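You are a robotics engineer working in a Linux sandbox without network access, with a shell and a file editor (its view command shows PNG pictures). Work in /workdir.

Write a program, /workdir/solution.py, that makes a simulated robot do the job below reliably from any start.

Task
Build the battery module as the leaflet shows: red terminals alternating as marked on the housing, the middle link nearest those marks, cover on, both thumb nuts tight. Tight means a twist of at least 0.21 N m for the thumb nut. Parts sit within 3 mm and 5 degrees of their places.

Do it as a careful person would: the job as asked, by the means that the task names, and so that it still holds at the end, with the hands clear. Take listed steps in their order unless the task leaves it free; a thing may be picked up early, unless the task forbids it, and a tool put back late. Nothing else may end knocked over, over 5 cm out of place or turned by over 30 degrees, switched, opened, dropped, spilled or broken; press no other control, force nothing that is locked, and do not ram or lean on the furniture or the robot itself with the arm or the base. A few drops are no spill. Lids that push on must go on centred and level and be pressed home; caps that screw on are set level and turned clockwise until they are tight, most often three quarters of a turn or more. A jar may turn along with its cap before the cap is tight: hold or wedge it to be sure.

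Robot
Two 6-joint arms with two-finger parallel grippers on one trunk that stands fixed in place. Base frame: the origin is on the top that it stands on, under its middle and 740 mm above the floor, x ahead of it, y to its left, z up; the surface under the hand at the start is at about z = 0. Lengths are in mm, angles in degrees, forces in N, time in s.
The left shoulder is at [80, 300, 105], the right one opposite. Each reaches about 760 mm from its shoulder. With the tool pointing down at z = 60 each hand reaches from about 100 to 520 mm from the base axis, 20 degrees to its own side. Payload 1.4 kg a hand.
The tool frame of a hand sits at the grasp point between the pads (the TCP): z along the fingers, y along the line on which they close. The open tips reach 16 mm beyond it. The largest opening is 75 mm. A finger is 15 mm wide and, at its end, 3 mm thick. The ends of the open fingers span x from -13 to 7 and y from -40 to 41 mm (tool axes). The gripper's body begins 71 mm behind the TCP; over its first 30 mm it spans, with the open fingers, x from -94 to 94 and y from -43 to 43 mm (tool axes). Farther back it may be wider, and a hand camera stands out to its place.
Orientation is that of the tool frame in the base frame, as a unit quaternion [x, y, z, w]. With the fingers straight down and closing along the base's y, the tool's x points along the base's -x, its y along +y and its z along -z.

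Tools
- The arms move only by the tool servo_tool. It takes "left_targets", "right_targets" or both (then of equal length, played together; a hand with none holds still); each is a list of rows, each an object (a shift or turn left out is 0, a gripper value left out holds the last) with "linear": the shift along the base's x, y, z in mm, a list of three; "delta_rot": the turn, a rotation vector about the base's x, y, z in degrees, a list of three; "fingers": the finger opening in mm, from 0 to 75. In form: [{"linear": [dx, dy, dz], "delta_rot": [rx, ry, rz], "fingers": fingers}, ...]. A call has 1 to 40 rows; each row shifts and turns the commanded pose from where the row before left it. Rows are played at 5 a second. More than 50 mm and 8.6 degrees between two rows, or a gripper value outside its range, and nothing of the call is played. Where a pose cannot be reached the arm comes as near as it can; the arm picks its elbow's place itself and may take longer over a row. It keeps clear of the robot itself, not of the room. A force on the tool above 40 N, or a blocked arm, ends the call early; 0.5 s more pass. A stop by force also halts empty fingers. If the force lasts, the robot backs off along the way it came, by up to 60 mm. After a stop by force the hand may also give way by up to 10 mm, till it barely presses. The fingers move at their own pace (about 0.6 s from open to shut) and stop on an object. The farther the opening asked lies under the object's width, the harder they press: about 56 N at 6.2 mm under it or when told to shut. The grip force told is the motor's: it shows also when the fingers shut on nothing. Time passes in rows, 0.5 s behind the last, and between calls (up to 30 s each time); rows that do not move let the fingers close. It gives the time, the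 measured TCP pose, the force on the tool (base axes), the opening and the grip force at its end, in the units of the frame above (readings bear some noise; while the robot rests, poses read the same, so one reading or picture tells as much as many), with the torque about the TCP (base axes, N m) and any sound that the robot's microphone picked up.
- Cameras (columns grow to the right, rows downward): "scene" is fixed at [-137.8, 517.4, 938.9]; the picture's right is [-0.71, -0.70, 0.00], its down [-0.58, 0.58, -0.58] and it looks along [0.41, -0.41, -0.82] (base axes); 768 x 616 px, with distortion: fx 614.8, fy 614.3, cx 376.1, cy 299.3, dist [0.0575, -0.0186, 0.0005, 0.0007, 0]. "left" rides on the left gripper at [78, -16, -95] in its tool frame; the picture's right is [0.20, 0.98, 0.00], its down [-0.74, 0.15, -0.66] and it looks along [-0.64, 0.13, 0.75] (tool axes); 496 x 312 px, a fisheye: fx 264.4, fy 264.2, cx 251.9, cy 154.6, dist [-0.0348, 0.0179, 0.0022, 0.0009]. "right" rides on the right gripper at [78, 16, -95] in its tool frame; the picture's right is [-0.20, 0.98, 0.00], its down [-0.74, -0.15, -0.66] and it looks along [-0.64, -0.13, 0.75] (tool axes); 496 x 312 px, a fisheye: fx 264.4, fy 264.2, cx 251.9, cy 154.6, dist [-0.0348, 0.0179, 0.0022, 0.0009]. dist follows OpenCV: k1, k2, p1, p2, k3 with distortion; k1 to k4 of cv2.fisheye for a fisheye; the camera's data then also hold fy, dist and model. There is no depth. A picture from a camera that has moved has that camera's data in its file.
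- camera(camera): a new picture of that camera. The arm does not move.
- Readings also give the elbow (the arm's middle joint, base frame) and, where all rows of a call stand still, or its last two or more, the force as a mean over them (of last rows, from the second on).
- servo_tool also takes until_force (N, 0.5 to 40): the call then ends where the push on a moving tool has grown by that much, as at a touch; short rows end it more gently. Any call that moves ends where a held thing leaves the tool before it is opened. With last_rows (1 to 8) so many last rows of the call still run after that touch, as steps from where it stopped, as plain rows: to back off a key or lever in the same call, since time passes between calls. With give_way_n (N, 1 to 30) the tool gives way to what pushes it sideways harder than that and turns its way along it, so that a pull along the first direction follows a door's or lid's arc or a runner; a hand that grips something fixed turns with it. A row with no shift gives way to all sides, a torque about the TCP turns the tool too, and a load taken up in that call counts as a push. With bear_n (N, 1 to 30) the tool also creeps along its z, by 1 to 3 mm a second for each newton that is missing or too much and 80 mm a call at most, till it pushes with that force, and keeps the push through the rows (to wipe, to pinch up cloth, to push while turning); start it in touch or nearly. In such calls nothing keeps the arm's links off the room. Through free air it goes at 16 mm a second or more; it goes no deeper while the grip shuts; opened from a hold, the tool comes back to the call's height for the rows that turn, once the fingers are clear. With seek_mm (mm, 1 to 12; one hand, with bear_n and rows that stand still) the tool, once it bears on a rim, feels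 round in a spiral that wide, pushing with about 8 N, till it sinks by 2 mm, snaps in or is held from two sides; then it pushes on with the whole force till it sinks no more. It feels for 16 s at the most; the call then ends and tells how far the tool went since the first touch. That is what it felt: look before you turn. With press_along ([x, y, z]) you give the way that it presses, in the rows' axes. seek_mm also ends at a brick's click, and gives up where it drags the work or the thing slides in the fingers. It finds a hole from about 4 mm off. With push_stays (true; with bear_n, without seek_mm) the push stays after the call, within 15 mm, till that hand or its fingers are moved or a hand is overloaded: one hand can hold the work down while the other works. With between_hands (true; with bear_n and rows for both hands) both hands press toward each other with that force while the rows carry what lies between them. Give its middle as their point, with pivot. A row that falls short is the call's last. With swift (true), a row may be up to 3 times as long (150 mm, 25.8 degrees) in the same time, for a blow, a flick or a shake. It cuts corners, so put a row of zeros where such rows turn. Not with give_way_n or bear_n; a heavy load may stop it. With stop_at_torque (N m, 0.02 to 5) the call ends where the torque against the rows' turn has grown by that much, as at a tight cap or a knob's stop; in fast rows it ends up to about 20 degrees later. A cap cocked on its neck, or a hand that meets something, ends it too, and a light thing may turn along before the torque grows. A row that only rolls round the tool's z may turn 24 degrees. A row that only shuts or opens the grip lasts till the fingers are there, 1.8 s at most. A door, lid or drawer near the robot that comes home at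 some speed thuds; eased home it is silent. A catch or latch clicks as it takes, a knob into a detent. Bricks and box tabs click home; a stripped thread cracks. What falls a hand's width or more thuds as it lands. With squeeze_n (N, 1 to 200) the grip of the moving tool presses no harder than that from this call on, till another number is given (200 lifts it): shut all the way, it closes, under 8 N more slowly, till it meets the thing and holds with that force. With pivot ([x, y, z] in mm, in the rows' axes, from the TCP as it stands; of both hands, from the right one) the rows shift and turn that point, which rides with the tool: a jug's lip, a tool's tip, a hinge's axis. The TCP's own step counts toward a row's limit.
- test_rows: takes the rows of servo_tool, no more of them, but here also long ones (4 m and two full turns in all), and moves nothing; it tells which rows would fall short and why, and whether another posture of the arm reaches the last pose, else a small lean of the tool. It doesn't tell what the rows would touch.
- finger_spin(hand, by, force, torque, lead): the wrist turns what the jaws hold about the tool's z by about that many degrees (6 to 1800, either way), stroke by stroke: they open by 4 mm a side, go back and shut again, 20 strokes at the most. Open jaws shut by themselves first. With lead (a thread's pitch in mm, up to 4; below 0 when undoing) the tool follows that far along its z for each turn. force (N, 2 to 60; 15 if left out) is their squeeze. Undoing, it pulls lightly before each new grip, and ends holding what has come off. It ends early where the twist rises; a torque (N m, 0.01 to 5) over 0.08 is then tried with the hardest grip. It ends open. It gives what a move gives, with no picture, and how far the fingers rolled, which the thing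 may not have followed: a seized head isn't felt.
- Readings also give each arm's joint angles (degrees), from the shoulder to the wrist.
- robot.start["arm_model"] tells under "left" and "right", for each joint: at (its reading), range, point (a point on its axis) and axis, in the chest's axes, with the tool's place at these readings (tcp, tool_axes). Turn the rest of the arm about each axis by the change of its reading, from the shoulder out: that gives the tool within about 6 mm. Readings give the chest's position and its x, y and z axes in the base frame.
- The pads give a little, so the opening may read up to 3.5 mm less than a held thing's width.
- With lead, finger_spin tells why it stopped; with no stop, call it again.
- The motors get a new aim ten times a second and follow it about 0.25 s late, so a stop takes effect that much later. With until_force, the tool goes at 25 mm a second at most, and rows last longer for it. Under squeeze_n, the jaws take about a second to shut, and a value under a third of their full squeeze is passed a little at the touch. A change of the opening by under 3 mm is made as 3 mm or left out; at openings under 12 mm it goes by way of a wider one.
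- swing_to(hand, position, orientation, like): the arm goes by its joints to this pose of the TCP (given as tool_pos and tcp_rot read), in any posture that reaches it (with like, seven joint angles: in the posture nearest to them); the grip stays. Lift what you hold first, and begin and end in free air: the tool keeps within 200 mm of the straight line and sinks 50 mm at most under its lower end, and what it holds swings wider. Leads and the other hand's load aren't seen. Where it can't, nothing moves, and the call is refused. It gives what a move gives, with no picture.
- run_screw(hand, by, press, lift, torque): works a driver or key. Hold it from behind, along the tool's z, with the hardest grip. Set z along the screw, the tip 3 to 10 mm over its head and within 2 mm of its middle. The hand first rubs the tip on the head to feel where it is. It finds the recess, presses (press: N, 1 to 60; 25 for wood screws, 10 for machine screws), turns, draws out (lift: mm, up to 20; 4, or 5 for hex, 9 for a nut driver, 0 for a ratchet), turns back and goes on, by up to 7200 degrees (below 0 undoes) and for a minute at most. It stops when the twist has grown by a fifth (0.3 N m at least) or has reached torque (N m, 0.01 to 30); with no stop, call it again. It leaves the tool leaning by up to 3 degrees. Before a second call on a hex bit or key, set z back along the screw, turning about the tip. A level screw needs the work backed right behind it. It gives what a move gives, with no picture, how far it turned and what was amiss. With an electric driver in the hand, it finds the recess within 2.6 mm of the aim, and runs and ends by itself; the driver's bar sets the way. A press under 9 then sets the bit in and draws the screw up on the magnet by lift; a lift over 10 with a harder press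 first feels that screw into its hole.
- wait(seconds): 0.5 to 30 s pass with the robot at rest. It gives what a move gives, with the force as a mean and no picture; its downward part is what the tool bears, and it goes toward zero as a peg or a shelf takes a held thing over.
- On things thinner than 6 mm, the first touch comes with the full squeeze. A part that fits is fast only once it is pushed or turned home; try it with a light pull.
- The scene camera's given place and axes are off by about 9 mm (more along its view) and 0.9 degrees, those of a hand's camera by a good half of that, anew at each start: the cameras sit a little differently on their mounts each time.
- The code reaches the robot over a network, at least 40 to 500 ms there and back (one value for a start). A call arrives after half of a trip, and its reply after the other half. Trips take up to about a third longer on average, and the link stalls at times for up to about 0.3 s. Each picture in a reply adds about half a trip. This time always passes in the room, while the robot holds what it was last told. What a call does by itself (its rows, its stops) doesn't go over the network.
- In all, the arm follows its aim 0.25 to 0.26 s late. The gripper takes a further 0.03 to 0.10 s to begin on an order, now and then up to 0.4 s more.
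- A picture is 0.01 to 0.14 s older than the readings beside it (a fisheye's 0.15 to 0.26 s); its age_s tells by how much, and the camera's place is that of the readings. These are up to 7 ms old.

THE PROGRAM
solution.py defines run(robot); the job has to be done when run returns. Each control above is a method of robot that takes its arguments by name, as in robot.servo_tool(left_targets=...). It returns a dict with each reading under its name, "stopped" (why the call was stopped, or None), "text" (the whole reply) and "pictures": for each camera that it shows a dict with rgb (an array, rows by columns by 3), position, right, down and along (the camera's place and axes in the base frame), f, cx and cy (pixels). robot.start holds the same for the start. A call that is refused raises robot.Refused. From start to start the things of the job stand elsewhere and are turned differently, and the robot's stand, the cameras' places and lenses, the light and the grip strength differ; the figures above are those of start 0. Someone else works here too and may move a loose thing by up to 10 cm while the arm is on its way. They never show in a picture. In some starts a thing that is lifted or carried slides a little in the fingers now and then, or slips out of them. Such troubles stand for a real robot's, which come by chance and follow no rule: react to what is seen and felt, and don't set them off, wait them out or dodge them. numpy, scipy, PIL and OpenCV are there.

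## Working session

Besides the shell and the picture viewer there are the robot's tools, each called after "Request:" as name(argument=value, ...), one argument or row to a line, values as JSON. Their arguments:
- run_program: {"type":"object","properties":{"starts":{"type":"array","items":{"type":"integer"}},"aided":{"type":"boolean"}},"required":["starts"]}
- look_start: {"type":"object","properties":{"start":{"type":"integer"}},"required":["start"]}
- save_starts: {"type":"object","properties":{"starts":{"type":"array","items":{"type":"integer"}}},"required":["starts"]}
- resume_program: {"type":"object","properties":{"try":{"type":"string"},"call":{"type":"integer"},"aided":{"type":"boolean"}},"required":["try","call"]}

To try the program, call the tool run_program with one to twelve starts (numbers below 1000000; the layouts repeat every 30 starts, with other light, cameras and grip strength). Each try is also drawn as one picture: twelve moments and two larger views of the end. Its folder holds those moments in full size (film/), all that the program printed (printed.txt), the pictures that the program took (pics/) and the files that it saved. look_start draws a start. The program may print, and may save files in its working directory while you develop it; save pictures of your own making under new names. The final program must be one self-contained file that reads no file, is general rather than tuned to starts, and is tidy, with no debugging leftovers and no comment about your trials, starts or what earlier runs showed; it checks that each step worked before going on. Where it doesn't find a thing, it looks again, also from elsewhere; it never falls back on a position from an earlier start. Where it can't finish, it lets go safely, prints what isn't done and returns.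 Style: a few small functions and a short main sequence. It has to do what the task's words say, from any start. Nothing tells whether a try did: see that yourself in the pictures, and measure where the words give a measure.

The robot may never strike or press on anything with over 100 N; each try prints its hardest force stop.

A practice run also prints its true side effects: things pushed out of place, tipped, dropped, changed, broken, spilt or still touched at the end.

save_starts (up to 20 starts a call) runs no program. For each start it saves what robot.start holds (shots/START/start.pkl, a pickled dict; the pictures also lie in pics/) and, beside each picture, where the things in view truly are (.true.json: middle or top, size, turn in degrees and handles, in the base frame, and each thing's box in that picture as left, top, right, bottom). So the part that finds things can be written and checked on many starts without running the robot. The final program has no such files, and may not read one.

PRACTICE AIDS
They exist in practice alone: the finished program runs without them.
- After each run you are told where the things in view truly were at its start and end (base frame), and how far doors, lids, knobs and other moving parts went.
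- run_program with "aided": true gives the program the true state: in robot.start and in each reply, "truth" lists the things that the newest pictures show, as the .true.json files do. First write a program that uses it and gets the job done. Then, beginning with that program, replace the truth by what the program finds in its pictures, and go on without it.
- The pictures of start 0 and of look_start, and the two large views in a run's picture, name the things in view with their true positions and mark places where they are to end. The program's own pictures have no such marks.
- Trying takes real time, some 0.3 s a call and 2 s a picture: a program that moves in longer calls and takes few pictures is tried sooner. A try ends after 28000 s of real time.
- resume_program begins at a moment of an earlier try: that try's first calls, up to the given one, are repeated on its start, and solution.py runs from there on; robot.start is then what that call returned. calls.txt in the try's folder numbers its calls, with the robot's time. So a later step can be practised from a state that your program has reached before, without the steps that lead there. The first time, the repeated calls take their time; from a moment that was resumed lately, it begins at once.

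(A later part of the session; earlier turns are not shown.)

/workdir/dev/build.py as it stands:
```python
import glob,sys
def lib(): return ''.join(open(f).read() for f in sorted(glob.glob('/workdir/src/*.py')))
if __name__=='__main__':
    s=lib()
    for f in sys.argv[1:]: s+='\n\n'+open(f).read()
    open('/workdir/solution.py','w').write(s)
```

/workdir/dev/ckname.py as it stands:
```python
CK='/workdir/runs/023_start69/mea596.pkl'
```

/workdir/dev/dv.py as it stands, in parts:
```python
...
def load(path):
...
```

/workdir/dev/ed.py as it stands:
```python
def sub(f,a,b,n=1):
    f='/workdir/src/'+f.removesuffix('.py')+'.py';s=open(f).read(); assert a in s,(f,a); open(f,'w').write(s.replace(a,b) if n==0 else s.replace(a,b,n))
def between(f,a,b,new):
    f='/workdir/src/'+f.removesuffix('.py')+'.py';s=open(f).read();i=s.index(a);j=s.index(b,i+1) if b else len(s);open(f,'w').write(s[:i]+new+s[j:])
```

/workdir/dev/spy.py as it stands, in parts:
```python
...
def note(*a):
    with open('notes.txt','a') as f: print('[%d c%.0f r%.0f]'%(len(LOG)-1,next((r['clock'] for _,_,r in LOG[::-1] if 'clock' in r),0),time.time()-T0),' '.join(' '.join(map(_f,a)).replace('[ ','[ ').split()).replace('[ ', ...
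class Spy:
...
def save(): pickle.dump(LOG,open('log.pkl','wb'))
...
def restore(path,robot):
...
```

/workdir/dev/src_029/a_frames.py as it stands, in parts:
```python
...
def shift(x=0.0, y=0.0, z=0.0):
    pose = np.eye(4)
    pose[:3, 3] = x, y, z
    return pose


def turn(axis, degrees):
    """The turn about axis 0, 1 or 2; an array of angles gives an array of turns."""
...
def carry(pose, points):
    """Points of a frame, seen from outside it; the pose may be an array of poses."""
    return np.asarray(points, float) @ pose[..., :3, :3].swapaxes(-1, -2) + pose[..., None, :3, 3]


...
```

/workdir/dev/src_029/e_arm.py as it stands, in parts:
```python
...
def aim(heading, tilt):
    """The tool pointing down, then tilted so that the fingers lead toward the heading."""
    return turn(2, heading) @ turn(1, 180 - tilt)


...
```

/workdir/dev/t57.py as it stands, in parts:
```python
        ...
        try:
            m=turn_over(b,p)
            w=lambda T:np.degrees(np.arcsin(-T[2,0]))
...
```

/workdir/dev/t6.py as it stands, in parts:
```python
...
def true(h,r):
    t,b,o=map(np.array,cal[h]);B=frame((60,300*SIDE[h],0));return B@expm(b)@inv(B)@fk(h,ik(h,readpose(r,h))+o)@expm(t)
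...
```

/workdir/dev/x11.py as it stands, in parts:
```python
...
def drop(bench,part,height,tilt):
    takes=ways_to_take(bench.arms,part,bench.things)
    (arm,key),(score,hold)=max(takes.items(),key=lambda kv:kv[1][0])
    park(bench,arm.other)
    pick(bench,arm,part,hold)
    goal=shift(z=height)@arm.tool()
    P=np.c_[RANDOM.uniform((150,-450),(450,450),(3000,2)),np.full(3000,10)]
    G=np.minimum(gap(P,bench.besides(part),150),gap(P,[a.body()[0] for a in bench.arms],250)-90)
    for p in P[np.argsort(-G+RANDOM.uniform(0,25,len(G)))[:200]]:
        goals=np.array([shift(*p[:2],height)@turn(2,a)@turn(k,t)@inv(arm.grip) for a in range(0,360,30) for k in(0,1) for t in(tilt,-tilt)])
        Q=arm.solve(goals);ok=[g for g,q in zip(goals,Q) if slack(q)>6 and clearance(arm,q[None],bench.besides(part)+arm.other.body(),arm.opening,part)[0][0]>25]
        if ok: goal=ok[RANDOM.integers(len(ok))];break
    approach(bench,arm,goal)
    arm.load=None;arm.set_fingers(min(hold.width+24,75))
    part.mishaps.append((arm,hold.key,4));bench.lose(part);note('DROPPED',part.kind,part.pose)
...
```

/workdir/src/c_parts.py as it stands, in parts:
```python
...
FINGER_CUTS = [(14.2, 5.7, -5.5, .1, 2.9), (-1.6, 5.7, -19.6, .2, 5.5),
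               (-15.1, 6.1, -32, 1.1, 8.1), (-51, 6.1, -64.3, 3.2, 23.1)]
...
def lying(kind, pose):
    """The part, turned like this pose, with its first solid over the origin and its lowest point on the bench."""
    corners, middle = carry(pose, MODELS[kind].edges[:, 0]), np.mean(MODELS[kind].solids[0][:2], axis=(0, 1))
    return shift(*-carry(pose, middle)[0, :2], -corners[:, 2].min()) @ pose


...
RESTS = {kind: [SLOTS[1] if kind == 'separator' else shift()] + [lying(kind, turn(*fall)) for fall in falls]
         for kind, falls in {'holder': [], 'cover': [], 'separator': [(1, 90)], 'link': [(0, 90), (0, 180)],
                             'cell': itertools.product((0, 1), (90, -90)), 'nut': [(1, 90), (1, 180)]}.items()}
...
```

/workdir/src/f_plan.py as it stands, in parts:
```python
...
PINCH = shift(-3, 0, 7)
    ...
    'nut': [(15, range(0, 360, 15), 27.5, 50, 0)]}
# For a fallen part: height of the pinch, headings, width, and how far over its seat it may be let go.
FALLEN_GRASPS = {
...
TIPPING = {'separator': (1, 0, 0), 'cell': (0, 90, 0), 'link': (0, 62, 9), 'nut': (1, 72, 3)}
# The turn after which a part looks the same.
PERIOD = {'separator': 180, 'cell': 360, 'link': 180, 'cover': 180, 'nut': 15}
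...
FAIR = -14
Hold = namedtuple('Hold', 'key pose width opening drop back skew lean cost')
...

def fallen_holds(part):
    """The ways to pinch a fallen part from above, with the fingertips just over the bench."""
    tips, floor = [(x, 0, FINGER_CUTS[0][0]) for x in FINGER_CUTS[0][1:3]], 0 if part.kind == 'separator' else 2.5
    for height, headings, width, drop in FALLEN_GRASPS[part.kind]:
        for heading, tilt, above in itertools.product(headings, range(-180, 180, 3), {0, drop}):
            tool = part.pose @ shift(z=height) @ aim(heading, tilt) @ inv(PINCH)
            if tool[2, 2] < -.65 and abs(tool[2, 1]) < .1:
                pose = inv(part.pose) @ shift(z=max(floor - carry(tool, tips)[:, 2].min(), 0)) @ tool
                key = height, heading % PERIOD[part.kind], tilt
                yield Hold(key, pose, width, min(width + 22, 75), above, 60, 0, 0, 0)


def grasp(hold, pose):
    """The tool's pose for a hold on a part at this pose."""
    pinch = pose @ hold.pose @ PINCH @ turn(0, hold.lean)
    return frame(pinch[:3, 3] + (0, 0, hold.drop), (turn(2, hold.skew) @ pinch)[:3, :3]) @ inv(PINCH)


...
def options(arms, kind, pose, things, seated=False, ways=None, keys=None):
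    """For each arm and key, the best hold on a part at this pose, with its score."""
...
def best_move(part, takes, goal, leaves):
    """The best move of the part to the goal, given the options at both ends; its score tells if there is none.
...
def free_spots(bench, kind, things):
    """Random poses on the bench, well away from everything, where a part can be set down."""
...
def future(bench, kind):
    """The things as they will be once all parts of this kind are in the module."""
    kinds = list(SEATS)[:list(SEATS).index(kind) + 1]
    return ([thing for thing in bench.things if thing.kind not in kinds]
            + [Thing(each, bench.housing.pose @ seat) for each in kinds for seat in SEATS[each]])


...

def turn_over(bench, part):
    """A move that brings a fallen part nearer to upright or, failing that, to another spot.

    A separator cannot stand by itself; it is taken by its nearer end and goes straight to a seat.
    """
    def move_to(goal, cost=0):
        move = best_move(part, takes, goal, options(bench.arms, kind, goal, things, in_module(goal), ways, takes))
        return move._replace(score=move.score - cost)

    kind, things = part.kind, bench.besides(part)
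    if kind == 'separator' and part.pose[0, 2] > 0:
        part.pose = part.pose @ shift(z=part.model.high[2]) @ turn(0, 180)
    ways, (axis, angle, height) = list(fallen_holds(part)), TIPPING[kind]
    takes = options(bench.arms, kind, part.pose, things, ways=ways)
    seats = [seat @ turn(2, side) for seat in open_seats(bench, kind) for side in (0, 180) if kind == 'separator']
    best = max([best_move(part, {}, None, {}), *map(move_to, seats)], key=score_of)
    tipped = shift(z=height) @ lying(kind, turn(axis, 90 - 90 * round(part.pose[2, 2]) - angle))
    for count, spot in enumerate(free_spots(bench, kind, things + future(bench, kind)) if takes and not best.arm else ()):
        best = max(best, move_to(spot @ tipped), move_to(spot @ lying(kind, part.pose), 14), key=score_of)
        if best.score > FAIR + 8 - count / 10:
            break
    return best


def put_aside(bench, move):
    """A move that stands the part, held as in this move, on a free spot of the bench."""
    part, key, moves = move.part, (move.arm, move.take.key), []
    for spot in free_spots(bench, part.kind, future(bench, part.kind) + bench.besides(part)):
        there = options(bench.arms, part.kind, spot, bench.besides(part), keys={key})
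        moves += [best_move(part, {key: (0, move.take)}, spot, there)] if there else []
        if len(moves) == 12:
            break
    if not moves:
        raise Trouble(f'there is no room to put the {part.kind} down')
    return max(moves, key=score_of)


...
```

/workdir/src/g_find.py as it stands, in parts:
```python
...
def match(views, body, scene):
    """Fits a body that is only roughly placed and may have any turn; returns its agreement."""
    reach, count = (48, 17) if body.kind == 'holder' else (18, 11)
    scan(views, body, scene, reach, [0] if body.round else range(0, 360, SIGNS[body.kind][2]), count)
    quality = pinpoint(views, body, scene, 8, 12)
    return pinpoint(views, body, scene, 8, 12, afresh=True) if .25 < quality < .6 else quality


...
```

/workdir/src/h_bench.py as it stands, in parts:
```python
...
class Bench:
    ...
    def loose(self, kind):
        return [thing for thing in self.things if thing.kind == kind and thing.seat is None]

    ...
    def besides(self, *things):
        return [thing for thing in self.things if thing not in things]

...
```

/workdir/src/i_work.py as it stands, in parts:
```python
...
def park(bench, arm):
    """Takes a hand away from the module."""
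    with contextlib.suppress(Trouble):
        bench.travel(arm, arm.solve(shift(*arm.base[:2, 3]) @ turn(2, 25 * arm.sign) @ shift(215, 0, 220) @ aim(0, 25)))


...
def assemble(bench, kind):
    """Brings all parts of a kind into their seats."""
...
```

```bash
cd /workdir/runs; for r in 032_start3 032_start4; do grep -v -E "register|guess|housing|leaflet|spot|checkpoint" $r/notes.txt | cut -c1-250 | sed 's/array//g'; echo; done
```

```text
[29 c88 r85] locate cell 0.77 [1.5 0 0 0 0 0.3] [0.1 -1.2 0.7 0 0 0 ] 0.77
[31 c94 r89] locate cell 0.79 [-0.5 0.7 0 0 0 -0.1] [0.1 -0.5 0.4 0.1 0.1 0.1] 0.79
[34 c104 r95] gripped 55.90 50.00 [0.3 -0.1 0.1 0.1 0.1 0.1]
[35 c106 r97] TROUBLE stopped in row 6 (left hand): the held thing left the tool; the commanded pose is now the measured one
[47 c133 r118] locate nut 0.72 [0.2 -2.6 0 0 0 0 ] [0.1 -1.8 1.4 0.2 0 0 ] 0.72
[49 c139 r122] locate nut 0.73 [0.1 0.3 0 0 0 0 ] [0.1 -0.6 0.6 0 0 0 ] 0.73
[52 c149 r128] gripped 25.90 49.50 [0.3 0.2 0.5 0 0.2 -0.2]
[55 c155 r134] DROPPED nut [232.1 369.5 80.6 0.1 -0.1 0 ]
[59 c168 r144] FOUND nut [229.5 370.7 0 0 0 0 ] [0 0 1.] [(([225., 382., 8.]), 89.0, 0), (([228., -199., 8.]), -173.0, 0)]
[63 c182 r153] locate separator 0.88 [4.4 0.7 0 0 0 -0.4] [-0.1 -1.6 1.1 0.3 0.1 0.1] 0.88
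[65 c188 r158] locate separator 0.83 [-1.2 -0.1 0 0 0 -0.3] [0 0 -0.1 0.2 0.2 0.2] 0.83
[68 c198 r164] gripped 3.10 49.90 [-0.4 -0.6 0.3 0 0 0.2]
[71 c207 r176] DROPPED separator [435.6 -249.1 100.7 -1.1 -0.5 120.9]
[75 c214 r184] FOUND separator [437.9 -249.3 8 0 0 121.4] [0 0 1.] [(([426., -239., 55.]), -59.0, 0), (([448., -274., 55.]), -58.0, 0), (([470., -310., 55.]), -58.0, 0)]
[79 c226 r194] locate link 0.02 [-6.2 20.2 0 0 0 0.1] [0 0 0 0 0 0.] 0.02
[79 c226 r194] TROUBLE the link is no longer where it was
[85 c240 r204] locate cell 0.19 [9.3 -2.9 0 0 0 23.4] [0.1 -1.6 1 0 0.2 0.4] 0.19
[85 c240 r205] TROUBLE the cell is no longer where it was
[91 c257 r217] locate nut 0.74 [0.9 1 0 0 0 0 ] [-0.1 -1.6 1.2 0.2 0 0 ] 0.74
[93 c262 r221] locate nut 0.69 [0.1 0.2 0 0 0 0 ] [0 -0.2 0.1 0.1 0 0 ] 0.69
[97 c277 r230] gripped 26.70 50.10 [-0.2 0.3 -0.7 -0.1 -0.1 -0.1]
[100 c286 r241] DROPPED nut [234.6 -211.5 81.2 0.1 -0.5 0 ]
[104 c296 r248] FOUND nut [231.6 -213.4 0 0 0 0 ] [0 0 1.] [(([225., 382., 8.]), 89.0, 0), (([227., -199., 8.]), -173.0, 0)]

[29 c70 r71] locate cell 0.78 [-2.5 0.4 0 0 0 -0.1] [0.1 -1.5 1 0.1 0 -0.1] 0.78
[31 c76 r75] locate cell 0.79 [-0.2 -1.7 0 0 0 -0.2] [0 -0.3 0.2 0 0.1 0 ] 0.79
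[34 c85 r79] gripped 55.90 57.70 [0.3 0.1 0.2 0.1 0.3 0 ]
[37 c94 r92] DROPPED cell [339.7 229.3 68.1 0.2 2.3 -12.4]
[41 c106 r106] FOUND cell [301.6 242.2 12.8 -122.8 9.3 122.8] [-1 0 -0.] [(([253., 254., 13.]), -10.0, 90), (([494., 268., 54.]), 94.0, 0), (([171., 115., 54.]), 118.0, 0), (([544., 365., 54.]), -161.0, 0)]
[41 c106 r109] MOVE cell left (66,180,-90) 60 0 0 0 -16.80 [301.6 242.2 12.8 -122.8 9.3 122.8] [296.3 273.5 12.8 -76.5 64.3 76.5]
[45 c124 r120] locate cell 0.63 [0 1.7 86.6 -179.5 0 0 ] [0 -2 2.3 0.2 0 0 ] 0.63 0.19 0.03 0.11 0.62
[45 c124 r120] MISHAP the cell stands otherwise than it seemed
[49 c136 r127] FOUND cell [215.7 253.7 12.8 7.2 89.8 -7.2] [-1 0 -0.] [(([253., 254., 13.]), -10.0, 90), (([494., 268., 54.]), 94.0, 0), (([171., 115., 54.]), 118.0, 0), (([544., 365., 54.]), -161.0, 0)]
[49 c136 r131] MOVE cell left (66,0,90) 60 0 0 0 -16.82 [215.7 253.7 12.8 7.2 89.8 -7.2] [112.7 447.2 12.8 -11.4 89.5 11.4]
[53 c150 r141] locate cell 0.80 [0 0.5 86.9 -179.4 0 0 ] [0 -1.8 2.1 0.1 0 0 ] 0.80 0.25 0.25 0.02 0.23
[53 c150 r141] MISHAP the cell stands otherwise than it seemed
[57 c166 r149] FOUND cell [301.6 240.3 12.8 -122.1 10.5 122.1] [-1 0 -0.] [(([253., 254., 13.]), -10.0, 90), (([494., 268., 54.]), 94.0, 0), (([171., 115., 54.]), 118.0, 0), (([544., 365., 54.]), -161.0, 0)]
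[57 c166 r152] MOVE cell left (66,180,-105) 60 0 0 0 -17.50 [301.6 240.3 12.8 -122.1 10.5 122.1] [250.4 203 12.8 -44.9 81.6 44.9]
[61 c180 r163] locate cell 0.58 [0 -0.4 1.3 0 0 0 ] [-0.1 -0.9 2 0.2 0 0 ] 0.58 0.33 0.33 0.10 0.58
[63 c187 r167] locate cell 0.42 [0 -0.2 -1.2 -0.6 0 0 ] [0 0 0 -0.1 -0.1 0 ] 0.42
[66 c196 r172] gripped 55.70 57.00 [0.6 -0.4 0.4 0 -0.1 0.1]
[71 c211 r190] measure cell 0.53 [(108, 211), (70, 116), (21, 23), (14, 18)]
[71 c211 r191] measure cell 0.55 [(109, 206), (70, 116), (21, 23), (14, 18)]
[71 c211 r191] miss [-0.08 2.04 -0.23 -0.12 -0.51 0.06] [0.6 0.1 -2.5 0 1.7 0.1]
[72 c216 r197] lowered -3 [-1.8 3.7 1 0.1 -0.8 0.8] [0.6 -0.3 2.4]
[78 c230 r213] FOUND cell [246.2 202.4 12.8 -92.5 -50.7 -92.5] [1 0 -0.] [(([283., 253., 13.]), 56.0, 90), (([494., 268., 54.]), 94.0, 0), (([171., 115., 54.]), 118.0, 0), (([544., 365., 54.]), -161.0, 0)]
[78 c230 r213] MOVE cell left (66,180,63) 60 0 0 0 -3.35 [246.2 202.4 12.8 -92.5 -50.7 -92.5] [189.7 473.7 0 0 0 -91.9]
[83 c258 r233] locate cell 0.57 [0 0.4 -1.3 -0.4 0 0 ] [-0.1 -0.2 0.8 0 0 0 ] 0.57 0.38 0.39 0.02 0.54
[85 c264 r237] locate cell 0.43 [0 0.5 0.9 0.2 0 0 ] [-0.1 -0.4 1.8 0.2 0 0 ] 0.43
[88 c273 r245] gripped 55.70 57.10 [0.3 0.2 -0.1 -0.1 -0.1 0 ]
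[94 c291 r269] measure cell 0.54 [(97, 184), (0, 0), (16, 17), (88, 105)]
[94 c291 r269] measure cell 0.54 [(96, 184), (0, 0), (16, 17), (87, 105)]
[94 c291 r269] miss [3.97 -0.23 -2.42 -0.33 -0.9 -0.5 ] [-0.2 0 -0.9 0 0.2 -0.1]
[97 c297 r275] measure cell 0.57 [(102, 184), (0, 0), (17, 17), (88, 105)]
[97 c297 r276] measure cell 0.57 [(102, 184), (0, 0), (17, 17), (89, 105)]
[97 c297 r276] miss [0.92 0.38 -1.21 -0.02 -0.18 0.02] [-0.2 -0.1 -0.9 0 0.2 -0.1]
[98 c302 r281] lowered -3 [-4.6 -0.3 3.4 -0.2 1.5 0.5] [-0.4 -0.2 2.3]
[108 c326 r308] FOUND cell [196.2 470.3 0 0 0 -76.7] [0 0 1.] [(([207., 475., 54.]), -78.0, 0), (([494., 268., 54.]), 94.0, 0), (([171., 115., 54.]), 118.0, 0), (([544., 365., 54.]), -161.0, 0)]
[112 c344 r319] locate nut 0.74 [0.1 1.3 0 0 0 0 ] [-0.1 -0.8 0.6 0.1 0 0 ] 0.74
[114 c348 r322] locate nut 0.02 [-3.1 9.5 0 0 0 0 ] [-0.1 0 0 0 0 0 ] 0.02
[114 c348 r322] TROUBLE the nut is no longer where it was
[120 c363 r329] locate separator 0.90 [4.4 0.4 0 0 0 -0.1] [-0.2 -2 1.3 0.6 0.2 0.4] 0.90
[122 c368 r332] locate separator 0.81 [-2.1 0.8 0 0 0 -0.2] [0 0 0 0.3 0 0 ] 0.81
[125 c377 r337] gripped 3.10 57.20 [-0.3 -0.6 -0.4 0.1 0 0.1]
[128 c384 r346] DROPPED separator [464.7 -228.6 102.9 -1.3 -0.5 103 ]
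[152 c448 r407] FOUND separator [474.4 -291.9 8 0 0 -17.3] [0 0 1.] [(([442., -233., 57.]), -77.0, 57), (([465., -270., 55.]), -78.0, 0), (([474., -311., 55.]), -78.0, 0)]
[156 c462 r417] locate link 0.68 [1.2 -1.2 0 0 0 0.3] [-0.2 -2.3 1.7 0.3 -0.1 0 ] 0.68
[158 c467 r421] locate link 0.77 [0 -0.4 0 0 0 -0.1] [0 0.1 0 0.2 0 0 ] 0.77
[161 c476 r426] gripped 16.90 57.10 [-0.2 -0.7 -0.4 0.1 -0.1 0.1]
[164 c483 r432] DROPPED link [326 -299.8 93.7 -1.3 -1 89.9]
[168 c491 r440] FOUND link [324.5 -300.2 0 0 0 89.3] [0 0 1.] [(([79., -79., 9.]), -161.0, 0), (([320., -296., 9.]), 88.0, 0), (([192., -377., 9.]), -22.0, 0)]
[172 c506 r448] locate cell 0.77 [-0.8 0.7 0 0 0 -0.3] [0.2 -2 1.4 -0.2 0 0 ] 0.77
[174 c511 r452] locate cell 0.79 [0 -1.1 0 0 0 0.1] [0.1 -0.4 0.4 -0.1 0 0.1] 0.79
[177 c520 r456] gripped 55.70 57.10 [-0.3 -0.1 0.3 -0.1 0.1 -0.1]
[180 c528 r465] DROPPED cell [166.3 113.8 70.3 2.3 -1.2 118.5]
[184 c538 r476] FOUND cell [181.7 125.8 12.8 -84.6 57.9 84.6] [-1 0 -0.] [(([207., 475., 54.]), -78.0, 0), (([494., 268., 54.]), 94.0, 0), (([165., 182., 13.]), 18.0, 90), (([544., 365., 54.]), -161.0, 0)]
[184 c538 r478] MOVE cell left (66,180,-114) 60 0 0 0 -17.65 [181.7 125.8 12.8 -84.6 57.9 84.6] [327.6 246.8 12.8 -54.3 77.6 54.3]
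[188 c560 r492] locate cell 0.65 [0 1.3 -0.4 0.2 0 0 ] [-0.1 -0.5 1.6 0 -0.1 0 ] 0.65 0.15 0.30 0.03 0.63
[190 c566 r495] locate cell 0.51 [0 -0.2 0.4 0.1 0 0 ] [-0.2 -0.4 1.6 0.1 0 0 ] 0.51
[193 c575 r501] gripped 55.70 57.30 [-0.8 -0.3 -0.2 -0.1 -0.2 0 ]
[200 c595 r525] measure cell 0.55 [(110, 191), (0, 0), (7, 12), (244, 323)]
[200 c595 r525] measure cell 0.54 [(107, 189), (0, 0), (7, 12), (241, 323)]
[200 c595 r525] miss [1.14 0.54 -0.52 0.03 -1.95 0.05] [0.3 0.1 -1.5 0.1 2.5 -0.3]
[201 c600 r529] lowered -3 [-1.4 3 2.4 0.2 -1.3 0.7] [0 0 1.2]
[207 c614 r543] FOUND cell [328 248.5 12.8 -53.6 77.9 53.6] [-1 0 -0.] [(([207., 475., 54.]), -78.0, 0), (([494., 268., 54.]), 94.0, 0), (([352., 303., 13.]), -112.0, 90), (([544., 365., 54.]), -161.0, 0)]
[207 c614 r544] MOVE cell left (66,0,66) 60 0 0 0 -4.08 [328 248.5 12.8 -53.6 77.9 53.6] [384.3 504.1 0 0 0 40.1]
[213 c641 r561] locate cell 0.54 [0 2.8 -3.1 -0.1 0 0 ] [-0.2 -0.4 1.2 0 0 0 ] 0.54 0.25 0.25 0.04 0.52
[215 c647 r565] locate cell 0.54 [0 -1.2 2.4 -0.6 0 0 ] [-0.1 -0.6 1.7 0 -0.1 0.1] 0.54
[218 c656 r571] gripped 55.70 56.80 [0.3 0.3 0.3 0 0 -0.1]
[227 c684 r601] measure cell 0.57 [(87, 161), (0, 0), (23, 25), (0, 0)]
[227 c684 r602] measure cell 0.56 [(86, 161), (0, 0), (23, 25), (0, 0)]
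[227 c684 r602] miss [-2.67 0.63 -3.52 0.07 1.05 -0.13] [0.5 0.1 0.2 -0.1 0.6 0.2]
[228 c689 r608] lowered -3 [5.3 -0.3 3.3 -0.1 -1.3 0.2] [0.3 3 -1.6]
[234 c704 r622] FOUND cell [386.7 509.1 0 0 0 41.2] [0 0 1.] [(([207., 475., 54.]), -78.0, 0), (([494., 268., 54.]), 94.0, 0), (([396., 510., 54.]), 40.0, 0), (([544., 365., 54.]), -161.0, 0)]
[239 c726 r635] locate nut 0.67 [-3 2.1 0 0 0 0 ] [0.1 -1.2 0.8 0.2 0 0 ] 0.67
[241 c730 r637] locate nut 0.70 [-0.6 -1.8 0 0 0 0 ] [0 -0.6 0.4 0.1 0 0 ] 0.70
[244 c740 r642] gripped 26.80 56.90 [1.1 0.9 0.3 0.1 0.2 -0.1]
[247 c746 r648] DROPPED nut [495 145.2 81.6 -0.1 -0.3 0 ]
[251 c754 r655] FOUND nut [511.1 95.8 0 0 0 0 ] [0 0 1.] [(([515., 96., 8.]), 93.0, 180), (([187., -49., 8.]), -159.0, 0)]
```

```bash
cd /workdir/dev; cat t55.py; cat > t61.py <<'EOF'
import glob,re,collections
C=collections.Counter();S=collections.Counter()
for f in sorted(glob.glob('/workdir/runs/0[23]*/notes.txt')):
    kind=None;w=None;k0=0
    for l in open(f):
        m=re.match(r'\[(\d+) .*\] locate (\w+)',l)
        if m: kind=m[2]
        m=re.match(r'\[(\d+) .*\] gripped ([\d.]+)',l)
        if m: w=round(float(m[2])/10)*10;C[kind,w]+=1;k0=int(m[1])
        m=re.match(r'\[(\d+) .*(left the tool|slipped out)',l)
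        if m: S[kind,w]+=1;print(f.split('/')[-2],kind,w,int(m[1])-k0,l.strip()[:100])
for k in C: print(k,C[k],S[k])
EOF
python3 t61.py
```

```text
import pickle,glob,re,os,numpy as np
n=0
for d in sorted(glob.glob('/workdir/runs/0*')):
    if not os.path.exists(d+'/notes.txt') or int(os.path.basename(d)[:3])<15: continue
    t=open(d+'/notes.txt').read();g=t.count('gripped');n+=g
    if 'left the tool' not in t and 'slipped' not in t: continue
    L=pickle.load(open(d+'/log.pkl','rb'))
    for k,(nm,kw,r) in enumerate(L):
        if r.get('stopped') and 'left the tool' in r['stopped']:
            side='left' if 'left hand' in r['stopped'] else 'right'
            mv=[m for m in re.finditer(r'\[(\d+) .*MOVE (\w+)',t) if int(m[1])<k]
            gr=[m for m in re.finditer(r'\[(\d+) c(\d+).*gripped',t) if int(m[1])<k]
            tl=[(x['name'][-5:],x['centre'],x['tilt']) for j in range(k,min(k+4,len(L))) for x in L[j][2].get('truth',[]) if x.get('tilt',0)>10][:1]
            print(os.path.basename(d),k,mv and mv[-1][2],'pick no',len(gr),'of',g,'z',r[side+'_tool_pos'][2],r.get('heard'),tl)
print('grips',n)
020_start66 cell 30 2 [286 c791 r691] MISHAP stopped in row 6 (left hand): the held thing left the tool; the commanded pos
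020_start68 cell 30 2 [120 c361 r315] MISHAP stopped in row 5 (left hand): the held thing left the tool; the commanded pos
020_start68 cell 60 1 [359 c1068 r989] MISHAP stopped in row 6 (left hand): the held thing left the tool; the commanded po
023_start69 cell 30 1 [258 c743 r675] MISHAP stopped in row 6 (left hand): the held thing left the tool; the commanded pos
026_start69 None None 130 [130 c2072 r641] TROUBLE stopped in row 4 (left hand): the held thing left the tool; the commanded p
027_start97 cell 30 1 [177 c527 r528] MISHAP stopped in row 6 (left hand): the held thing left the tool; the commanded pos
027_start97 cell 60 1 [226 c662 r633] MISHAP stopped in row 6 (left hand): the held thing left the tool; the commanded pos
029_start43 nut 30 2 [313 c976 r1092] MISHAP stopped in row 12 (right hand): the held thing left the tool; the commanded 
029_start43 nut 30 2 [985 c3420 r3553] MISHAP stopped in row 8 (left hand): the held thing left the tool; the commanded p
029_start45 nut 30 1 [535 c1601 r1689] MISHAP stopped in row 5 (left hand): the held thing left the tool; the commanded p
029_start48 cover 60 2 [352 c1085 r1211] MISHAP stopped in row 1 (right hand): the held thing left the tool; the commanded 
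030_start0 separator 60 18 [77 c203 r186] TROUBLE stopped in row 9 (right hand): the held thing left the tool; the commanded po
031_start0 cell 60 1 [112 c340 r262] MISHAP stopped in row 6 (left hand): the held thing left the tool; the commanded pos
031_start1 cell 60 1 [81 c248 r200] TROUBLE stopped in row 6 (left hand): the held thing left the tool; the commanded pos
032_start3 cell 60 1 [35 c106 r97] TROUBLE stopped in row 6 (left hand): the held thing left the tool; the commanded pose
('separator', 0) 104 0
('cell', 30) 99 4
('cell', 60) 96 5
('link', 20) 99 0
('cover', 60) 24 1
('nut', 30) 70 3
('cover', 10) 7 0
('nut', 20) 5 0
('link', 30) 1 0
('link', 60) 1 0
```

```bash
cd /workdir/runs; ls 029_start43 | grep -E "^(ck|mis)" | tr '\n' ' '; grep -E "MOVE|MISHAP|checkpoint" 029_start43/notes.txt | cut -c1-170 | sed -n 1,200p | awk -F'[][ ]' '$2>290' | head -50; cat ../dev/ckname.py
```

```text
ck1002.pkl ck1042.pkl ck119.pkl ck147.pkl ck179.pkl ck212.pkl ck236.pkl ck25.pkl ck259.pkl ck281.pkl ck302.pkl ck339.pkl ck46.pkl ck491.pkl ck647.pkl ck667.pkl ck67.pkl ck819.pkl ck88.pkl ck974.pkl mis1017.pkl mis1026.pkl mis1046.pkl mis313.pkl mis563.pkl mis635.pkl mis739.pkl mis807.pkl mis893.pkl mis958.pkl mis985.pkl [302 c922 r1032] checkpoint
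[302 c922 r1053] MOVE nut right (15,0,26) 60 0 0 0 -4.71 [273.8 -75.9 0 0 0 0 ] [364.6 -203.3 137.5 0 0 59.4]
[313 c976 r1092] MISHAP stopped in row 12 (right hand): the held thing left the tool; the commanded pose is now the measured one
[339 c1047 r1158] checkpoint
[339 c1047 r1177] MOVE nut right (15,0,22) 60 0 0 0 -4.66 [253.7 93.5 0 0 0 0 ] [364.6 -203.3 137.5 0 0 -0.6]
[491 c1500 r1618] checkpoint
[491 c1500 r1623] MOVE nut right (15,0,38) 60 0 0 0 -9.06 [335 -263.2 0 0 0 0 ] [366.7 1.7 137.5 0 0 14.4]
[563 c1787 r1884] MISHAP the nut does not go into its place
[635 c2064 r2177] MISHAP the nut does not go into its place
[647 c2107 r2220] checkpoint
[647 c2107 r2226] MOVE nut right (15,0,6) 60 0 0 0 -9.74 [327.8 -442.8 0 0 0 -97.5] [163.8 110.5 0 0 0 -0.7]
[667 c2189 r2285] checkpoint
[667 c2189 r2288] MOVE nut left (15,0,30) 60 0 0 0 -5.74 [163.8 110.5 0 0 0 -0.7] [366.7 1.7 137.5 0 0 14.4]
[739 c2470 r2553] MISHAP the nut does not go into its place
[807 c2738 r2826] MISHAP the nut does not go into its place
[819 c2783 r2873] checkpoint
[819 c2783 r2875] MOVE nut left (15,0,46) 60 0 0 0 -11.34 [325.2 355.1 0 0 0 20.4] [366.7 1.7 137.5 0 0 59.4]
[893 c3077 r3170] MISHAP the nut does not go into its place
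[958 c3335 r3473] MISHAP the nut does not go into its place
[974 c3385 r3527] checkpoint
[974 c3385 r3530] MOVE nut left (15,0,26) 60 0 0 0 -13.53 [380.1 213 0 0 0 17.6] [366.7 1.7 137.5 0 0 29.4]
[985 c3420 r3553] MISHAP stopped in row 8 (left hand): the held thing left the tool; the commanded pose is now the measured one
[1002 c3464 r3584] checkpoint
[1002 c3464 r3666] MOVE nut right (15,0,30) 60 0 0 0 -15.17 [338.8 144.8 0 0 0 0 ] [366.7 1.7 137.5 0 0 29.4]
[1017 c3540 r3718] MISHAP the nut does not show in the hand
[1026 c3570 r3751] MISHAP the nut does not show in the hand
[1042 c3628 r3807] checkpoint
[1042 c3628 r3954] MOVE nut left (15,0,26) 60 0 0 0 -17.59 [133.9 -62.3 0 0 0 1.4] [366.7 1.7 137.5 0 0 89.4]
[1046 c3673 r3977] MISHAP the nut is no longer where it was
CK='/workdir/runs/023_start69/mea596.pkl'
```

```bash
cd /workdir/dev; cat > x12.py <<'EOF'
def run(robot):
    robot=Spy(robot)
    try:
        bench=restore(CK,robot)
        for p in bench.loose('nut'): p.mishaps.append((None,(0,0,0),4))
        assemble(bench,'nut')
        for arm in bench.arms: park(bench,arm)
        print(bench.faults)
    except Trouble as e: print('TROUBLE',e);note('TROUBLE',e)
    finally:
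        save();print('real',time.time()-T0)
EOF
echo "CK='/workdir/runs/029_start43/ck491.pkl'" > ckname.py; sed -i 's/\[0\]\[0\]>25\]/[0][0]>15]/' x11.py; python3 build.py spy.py ckname.py x12.py; sed -n 489,493p ../runs/029_start43/calls.txt
```

```text
489 1500.2 s servo_tool
490 1500.4 s camera
491 1500.9 s camera
492 1513.5 s servo_tool
493 1514.8 s servo_tool
```

Request:
resume_program(
  try="029_start43",
  call=491,
  aided=true,
)

```text
start 43: the program ran to its end; ended at 2150 s after 211 calls; force stops 0; side effects: none; picture: runs/033_start43/film.png
truly, at the start (base frame, mm): small cell middle [486.0, 40.0, 54.0], turned 96.0 degrees; small cell middle [426.0, 130.0, 54.0], turned 147.0 degrees; small cell middle [179.0, 72.0, 54.0], turned -103.0 degrees; small cell middle [469.0, 260.0, 54.0], turned -32.0 degrees; cell separator middle [409.0, -326.0, 55.0], turned -76.0 degrees; cell link middle [254.0, -326.0, 9.0], turned 103.0 degrees; cell separator middle [419.0, -369.0, 55.0], turned -76.0 degrees; cell link middle [272.0, -406.0, 9.0], turned -103.0 degrees; cell separator middle [430.0, -409.0, 55.0], turned -76.0 degrees; cell link middle [175.0, -437.0, 9.0], turned 166.0 degrees; module cover middle [143.0, -107.0, 13.0], turned -84.0 degrees; thumb nut middle [260.0, 92.0, 8.0], turned -93.0 degrees; thumb nut middle [282.0, -76.0, 8.0], turned 178.0 degrees; slotted holder middle [419.0, -369.0, 17.0], turned -76.0 degrees; module housing middle [373.0, -100.0, 77.0], turned -90.0 degrees; leaflet middle [647.0, -59.0, 133.0], turned -89.0 degrees
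truly, at the end (base frame, mm): small cell middle [372.0, -157.0, 70.0], turned 90.0 degrees; small cell middle [372.0, -81.0, 70.0], turned 90.0 degrees; small cell middle [373.0, -118.0, 70.0], turned -90.0 degrees; small cell middle [372.0, -43.0, 70.0], turned -90.0 degrees; cell separator middle [372.0, -138.0, 63.0], turned -90.0 degrees; cell link middle [356.0, -100.0, 123.0], turned -89.0 degrees; cell separator middle [372.0, -100.0, 63.0], turned -90.0 degrees; cell link middle [389.0, -62.0, 123.0], turned 90.0 degrees; cell separator middle [372.0, -62.0, 63.0], turned -90.0 degrees; cell link middle [388.0, -137.0, 123.0], turned -91.0 degrees; module cover middle [372.0, -99.0, 145.0], turned -90.0 degrees; thumb nut middle [373.0, -203.0, 145.0], turned -124.0 degrees; thumb nut middle [373.0, 3.0, 145.0], turned -4.0 degrees; slotted holder middle [419.0, -369.0, 17.0], turned -76.0 degrees; module housing middle [373.0, -100.0, 77.0], turned -90.0 degrees
Mishap: the nut stands otherwise than it seemed
Mishap: the nut is no longer where it was
Mishap: the nut stands otherwise than it seemed
Nut tightened with 0.41 N m
[]
real 2099.092995405197
```

```bash
cd /workdir/runs; grep -v -E "register|guess|housing|leaflet|checkpoint|part|back|stroke|step" 033_start43/notes.txt | cut -c1-200 | sed 's/array//g' | head -70
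```

```text
[0 c1501 r1383] MOVE nut right (15,0,34) 60 0 0 0 -6.63 [335 -263.2 0 0 0 0 ] [366.7 1.7 137.5 0 0 14.4]
[4 c1519 r1398] locate nut 0.70 [0.8 -0.2 16.1 0 180 0 ] [-0.1 -0.8 0.4 0.1 0 0 ] 0.58 0.25 0.70
[4 c1519 r1398] MISHAP the nut stands otherwise than it seemed
[8 c1528 r1409] MOVE nut right (10.50,0,150) 60 0 0 0 -4.68 [335.8 -263.3 16.1 0 -180 0 ] [324.3 215.5 21.4 -107.8 -11.1 -12.5]
[13 c1554 r1428] locate nut 0.28 [-1.9 -1.1 0 0 0 0 ] [0.1 -0.2 0.9 0 0 0 ] 0.28 0.05 0.21
[13 c1554 r1428] MISHAP the nut is no longer where it was
[22 c1581 r1448] spot nut [336 -262.1 0 0 0 0 ] 0.69 2 [0 0 -1.]
[22 c1581 r1449] spot nut [332.9 -265.9 0 0 0 -96.1] 0.57 2 [-1 0 0.]
[22 c1581 r1449] spot nut [334.5 -263.2 0 0 0 0 ] 0.73 2 [0 0 1.]
[22 c1581 r1453] MOVE nut right (15,0,34) 60 0 0 0 -7.62 [334.5 -263.2 0 0 0 0 ] [366.7 1.7 137.5 0 0 14.4]
[26 c1597 r1465] locate nut 0.70 [1.3 0.1 16.1 0 180 0 ] [-0.1 -0.5 0.3 0.1 0 0 ] 0.60 0.25 0.70
[26 c1597 r1465] MISHAP the nut stands otherwise than it seemed
[30 c1607 r1477] MOVE nut right (10.50,0,-132) 60 0 0 0 -3.74 [335.8 -263.1 16.1 0 180 0 ] [145.3 -36.4 21.4 -66.4 -85.5 9.8]
[34 c1626 r1491] locate nut 0.69 [0.2 -1.1 0 0 0 0 ] [-0.1 -0.9 0.1 0.2 0 0 ] 0.69 0.24 0.43
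[36 c1631 r1495] locate nut 0.70 [0.1 -0.3 0 0 0 0 ] [0 0.1 0 0 0 0 ] 0.70
[39 c1641 r1501] gripped 24.80 59.80 [-1.8 0.3 -1 0 -0.3 0 ]
[47 c1668 r1537] measure nut 0.74 [(28, 34), (90, 108), (17, 18), (75, 124)]
[47 c1668 r1537] measure nut 0.73 [(27, 34), (92, 108), (17, 18), (75, 124)]
[47 c1668 r1537] miss [-2.34 0.62 3.08 0.3 -0.34 -0.07] [1.2 -0.2 2.3 0.1 0.4 -0.2]
[48 c1674 r1541] lowered -3 [-1.6 0.9 1.3 0.1 0.2 0.1] [1.2 2.2 0 ]
[54 c1687 r1551] spot nut [160.9 -38.8 0 0 0 0 ] 0.73 2 [0 0 -1.]
[54 c1687 r1551] spot nut [159.6 -38.7 0 0 0 0 ] 0.81 2 [0 0 1.]
[54 c1687 r1552] spot nut [158.4 -39.2 0 0 0 106 ] 0.59 2 [-1 0 0.]
[54 c1687 r1555] MOVE nut left (15,0,30) 60 0 0 0 -5.80 [159.6 -38.7 0 0 0 0 ] [366.7 1.7 137.5 0 0 74.4]
[58 c1705 r1568] locate nut 0.77 [1 -2.6 0 0 0 0 ] [0.1 -0.7 0.3 0 0 0 ] 0.77 0.34 0.53
[60 c1710 r1571] locate nut 0.82 [0.8 -0.5 0 0 0 0 ] [0 -0.2 0 0 0 0 ] 0.82
[63 c1720 r1577] gripped 25.10 59.90 [0.4 0 0.3 0.2 0.1 -0.1]
[68 c1735 r1606] measure nut 0.78 [(37, 39), (57, 96), (24, 31), (138, 180)]
[68 c1735 r1606] measure nut 0.77 [(37, 40), (57, 96), (24, 31), (136, 180)]
[68 c1735 r1606] miss [-1.01 -1.24 -4.66 1.04 -0.04 -0.44] [0.3 0.1 2.9 -0.2 0.7 0.1]
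[72 c1753 r1626] tap 0 [0 0.2 14.6 0.2 -0.1 -0.1] [0 0 0 0 0 -0.]
[73 c1756 r1631] lowered -1 [0.8 0.2 10.2 -1 0.7 0.1] [-0.9 -1.8 1.5]
[74 c1761 r1637] rubbed 4 [2.5 -1.6 6.2 -0.2 -0.1 0.2] [4.6 -9.5 3.4]
[76 c1768 r1649] lowered 17.19 [0.9 -1.3 6.7 -0.3 2.2 -0.6] [0 1 -6.8]
[77 c1771 r1654] lowered 6.19 [1.4 -1.4 6.2 -0.9 0.8 0.1] [4.3 -3.9 0.5]
[209 c2136 r2091] measure nut 0.87 [(36, 37), (105, 126), (35, 36), (136, 182)]
[209 c2136 r2092] measure nut 0.87 [(36, 37), (102, 126), (35, 36), (136, 182)]
[209 c2136 r2092] placed True [1.4 0 -0.5 0.7 0.5 0 ]
```

```bash
cd /workdir/dev; cat > e36.py <<'EOF'
from ed import *
sub('c_parts',"'separator': [(1, 90)], 'link'","'separator': [], 'link'")
between('f_plan','# For a fallen part: height','# The turn after which','''# For a fallen part: height of the pinch, headings and width.
FALLEN_GRASPS = {'cell': [(66, (0, 180), 56), (66, (90, 270), 26)], 'link': [(1, (90, 270), 56)],
                 'nut': [(10.5, range(0, 360, 15), 27.5)]}
# The axis and angle by which a fallen part is turned in one move, and the height at which it is then let go.
TIPPING = {'cell': (0, 90, 0), 'link': (0, 62, 9), 'nut': (1, 72, 3)}
''')
between('f_plan','def fallen_holds(','def grasp(','''def fallen_holds(part):
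    """The ways to pinch a fallen part from above, with the fingertips just over the bench.

    Metal glares when it is seen from straight above, so holds with that view cost more.
    """
    tips = [(x, 0, FINGER_CUTS[0][0]) for x in FINGER_CUTS[0][1:3]]
    for height, headings, width in FALLEN_GRASPS[part.kind]:
        for heading, tilt in itertools.product(headings, range(-180, 180, 3)):
            tool = part.pose @ shift(z=height) @ aim(heading, tilt) @ inv(PINCH)
            if tool[2, 2] < -.65 and abs(tool[2, 1]) < .1:
                pose = inv(part.pose) @ shift(z=max(2.5 - carry(tool, tips)[:, 2].min(), 0)) @ tool
                key, glare = (height, heading % PERIOD[part.kind], tilt), tool[2, :3] @ (-.45, 0, .89) < -.96
                yield Hold(key, pose, width, min(width + 22, 75), 0, 60, 0, 0, 1.5 * glare)


''')
between('f_plan','def turn_over(','def put_aside(','''def turn_over(bench, part):
    """A move that brings a fallen part nearer to upright or, failing that, to another spot."""
    def move_to(goal, cost=0):
        move = best_move(part, takes, goal, options(bench.arms, kind, goal, things, ways=ways, keys=takes))
        return move._replace(score=move.score - cost)

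    kind, things, ways = part.kind, bench.besides(part), list(fallen_holds(part))
    takes, best = options(bench.arms, kind, part.pose, things, ways=ways), best_move(part, {}, None, {})
    axis, angle, height = TIPPING[kind]
    tipped = shift(z=height) @ lying(kind, turn(axis, 90 - 90 * round(part.pose[2, 2]) - angle))
    for count, spot in enumerate(free_spots(bench, kind, things + future(bench, kind)) if takes else ()):
        best = max(best, move_to(spot @ tipped), move_to(spot @ lying(kind, part.pose), 14), key=score_of)
        if best.score > FAIR + 8 - count / 10:
            break
    return best


''')
EOF
python3 e36.py; export OMP_NUM_THREADS=1 OPENBLAS_NUM_THREADS=1; sed -i "s/            m=turn_over(b,p)/            m=turn_over(b,p)\n            if not m.arm: raise Trouble/" t57.py; (timeout 500 python3 t57.py nut,link 12 > /tmp/o1.txt 2>&1 &) ; timeout 500 python3 t57.py cell 10; cat /tmp/o1.txt
```

```text
cell [0. 1. 0.] -5(-30>60) -2(30>-60) -7(-27>63) -16(3>3)= -3(-45>45) -6(-27>63) -6(-45>45) -3(36>-54) -16(39>39)= -6(48>-42) 18s
cell [ 0. -1.  0.] -3(27>-63) -16(39>39)= -3(-45>45) -16(15>15)= -16(45>45)= -6(-27>63) -5(-45>45) -16(39>39)= -4(48>-42) -16(45>45)= 32s
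cell [-1.  0.  0.] -17(0>0)= -6(-27>63) -5(42>-48) -6(-33>57) -17(0>0)= -18(-6>-6)= -6(36>-54) -17(-9>-9)= -7(-24>66) -17(6>6)= 38s
cell [1. 0. 0.] -4(36>-54) -3(39>-51) -8(-24>66) -5(-30>60) -5(48>-42) -17(-3>-3)= -17(0>0)= -5(48>-42) -3(36>-54) -3(45>-45) 19s
nut [-1.  0.  0.] -17(0>0)= -17(0>0)= -3(36>-36) -6(-30>42) -17(3>3)= -3(39>-33) -5(45>-27) -5(48>-24) -7(-24>48) -17(3>3)= -3(36>-36) -3(45>-27) 34s
nut [-0.  0. -1.] -4(45>-27) -3(42>-30) -5(48>-23) -4(45>-26) -5(42>-24) -3(42>-30) -4(45>-26) -4(48>-24) -5(48>-19) -6(-33>39) -5(45>-21) -5(48>-23) 67s
```

```bash
cd /workdir; cat /tmp/o1.txt; ls start0/pics pics | head -30; python3 - <<'EOF'
import json,glob
for f in sorted(glob.glob('/workdir/shots/0/pics/*scene*.true.json'))[:1]:
    d=json.load(open(f))
    for t in (d if isinstance(d,list) else d.get('things',d)): print(t)
EOF
```

```text
nut [-1.  0.  0.] -17(0>0)= -17(0>0)= -3(36>-36) -6(-30>42) -17(3>3)= -3(39>-33) -5(45>-27) -5(48>-24) -7(-24>48) -17(3>3)= -3(36>-36) -3(45>-27) 34s
nut [-0.  0. -1.] -4(45>-27) -3(42>-30) -5(48>-23) -4(45>-26) -5(42>-24) -3(42>-30) -4(45>-26) -4(48>-24) -5(48>-19) -6(-33>39) -5(45>-21) -5(48>-23) 67s
link [0. 1. 0.] -7(-24>38) -7(-18>44) -7(-18>44) -16(21>-41) -7(-15>47) -5(36>-26) -5(30>-32) -4(45>-17) -7(-15>47) -3(27>-35) -7(-15>47) -8(-15>47) 17s
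link [ 0.  0. -1.] -6(33>-29) -4(45>-17) -4(42>-20) -6(-15>47) -3(45>-17) -5(-15>47) -4(30>-32) -3(45>-17) -4(48>-14) -3(27>-35) -6(-36>26) -5(-36>26) 9s
pics:

start0/pics:
000_left.json
000_left.png
000_right.json
000_right.png
000_scene.json
000_scene.png
{'name': 'small cell', 'centre': [134.0, 155.0, 54.0], 'size': [26.0, 56.0, 108.0], 'yaw': 142.0, 'tilt': 0, 'foot_top_z': [0.0, 108.0], 'box': [392, 368, 433, 412]}
{'name': 'small cell', 'centre': [282.0, 525.0, 54.0], 'size': [26.0, 56.0, 108.0], 'yaw': 6.0, 'tilt': 0, 'foot_top_z': [0.0, 108.0], 'box': [130, 457, 191, 519]}
{'name': 'small cell', 'centre': [491.0, 20.0, 54.0], 'size': [26.0, 56.0, 108.0], 'yaw': -24.0, 'tilt': 0, 'foot_top_z': [0.0, 108.0], 'box': [307, 203, 341, 249]}
{'name': 'small cell', 'centre': [347.0, 517.0, 54.0], 'size': [26.0, 56.0, 108.0], 'yaw': 37.0, 'tilt': 0, 'foot_top_z': [0.0, 108.0], 'box': [115, 423, 164, 481]}
{'name': 'cell separator', 'centre': [473.0, -123.0, 55.0], 'size': [4.0, 56.0, 94.0], 'yaw': -100.0, 'tilt': 0, 'foot_top_z': [8.0, 102.0], 'box': [375, 167, 393, 209]}
{'name': 'cell link', 'centre': [175.0, -104.0, 9.0], 'size': [56.0, 17.0, 17.0], 'yaw': -78.0, 'tilt': 0, 'foot_top_z': [0.0, 17.0], 'box': [478, 288, 501, 312]}
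{'name': 'cell separator', 'centre': [466.0, -165.0, 55.0], 'size': [4.0, 56.0, 94.0], 'yaw': -100.0, 'tilt': 0, 'foot_top_z': [8.0, 102.0], 'box': [392, 158, 411, 201]}
{'name': 'cell link', 'centre': [218.0, -160.0, 9.0], 'size': [56.0, 17.0, 17.0], 'yaw': 179.0, 'tilt': 0, 'foot_top_z': [0.0, 17.0], 'box': [477, 260, 505, 281]}
{'name': 'cell separator', 'centre': [458.0, -206.0, 55.0], 'size': [4.0, 56.0, 94.0], 'yaw': -100.0, 'tilt': 0, 'foot_top_z': [8.0, 102.0], 'box': [408, 150, 428, 193]}
{'name': 'cell link', 'centre': [266.0, -312.0, 9.0], 'size': [56.0, 17.0, 17.0], 'yaw': 105.0, 'tilt': 0, 'foot_top_z': [0.0, 17.0], 'box': [510, 207, 528, 227]}
{'name': 'module cover', 'centre': [237.0, 210.0, 13.0], 'size': [232.0, 58.0, 25.0], 'yaw': -79.0, 'tilt': 0, 'foot_top_z': [0.0, 25.0], 'box': [287, 330, 396, 448]}
{'name': 'thumb nut', 'centre': [405.0, 307.0, 8.0], 'size': [28.0, 28.0, 16.0], 'yaw': 102.0, 'tilt': 0, 'foot_top_z': [0.0, 16.0], 'box': [228, 347, 245, 364]}
{'name': 'thumb nut', 'centre': [109.0, -101.0, 8.0], 'size': [28.0, 28.0, 16.0], 'yaw': 172.0, 'tilt': 0, 'foot_top_z': [0.0, 16.0], 'box': [509, 311, 526, 327]}
{'name': 'slotted holder', 'centre': [466.0, -165.0, 17.0], 'size': [124.0, 74.0, 34.0], 'yaw': -100.0, 'tilt': 0, 'foot_top_z': [0.0, 34.0], 'box': [365, 180, 433, 227]}
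{'name': 'module housing', 'centre': [373.0, 100.0, 77.0], 'size': [240.0, 100.0, 142.0], 'yaw': -90.0, 'tilt': 0, 'foot_top_z': [6.0, 148.0], 'box': [284, 217, 401, 314]}
{'name': 'leaflet', 'centre': [640.0, 11.0, 133.0], 'size': [420.0, 193.0, 265.0], 'yaw': -90.0, 'tilt': 0, 'foot_top_z': [0.0, 265.0], 'box': [140, 32, 384, 238]}
```

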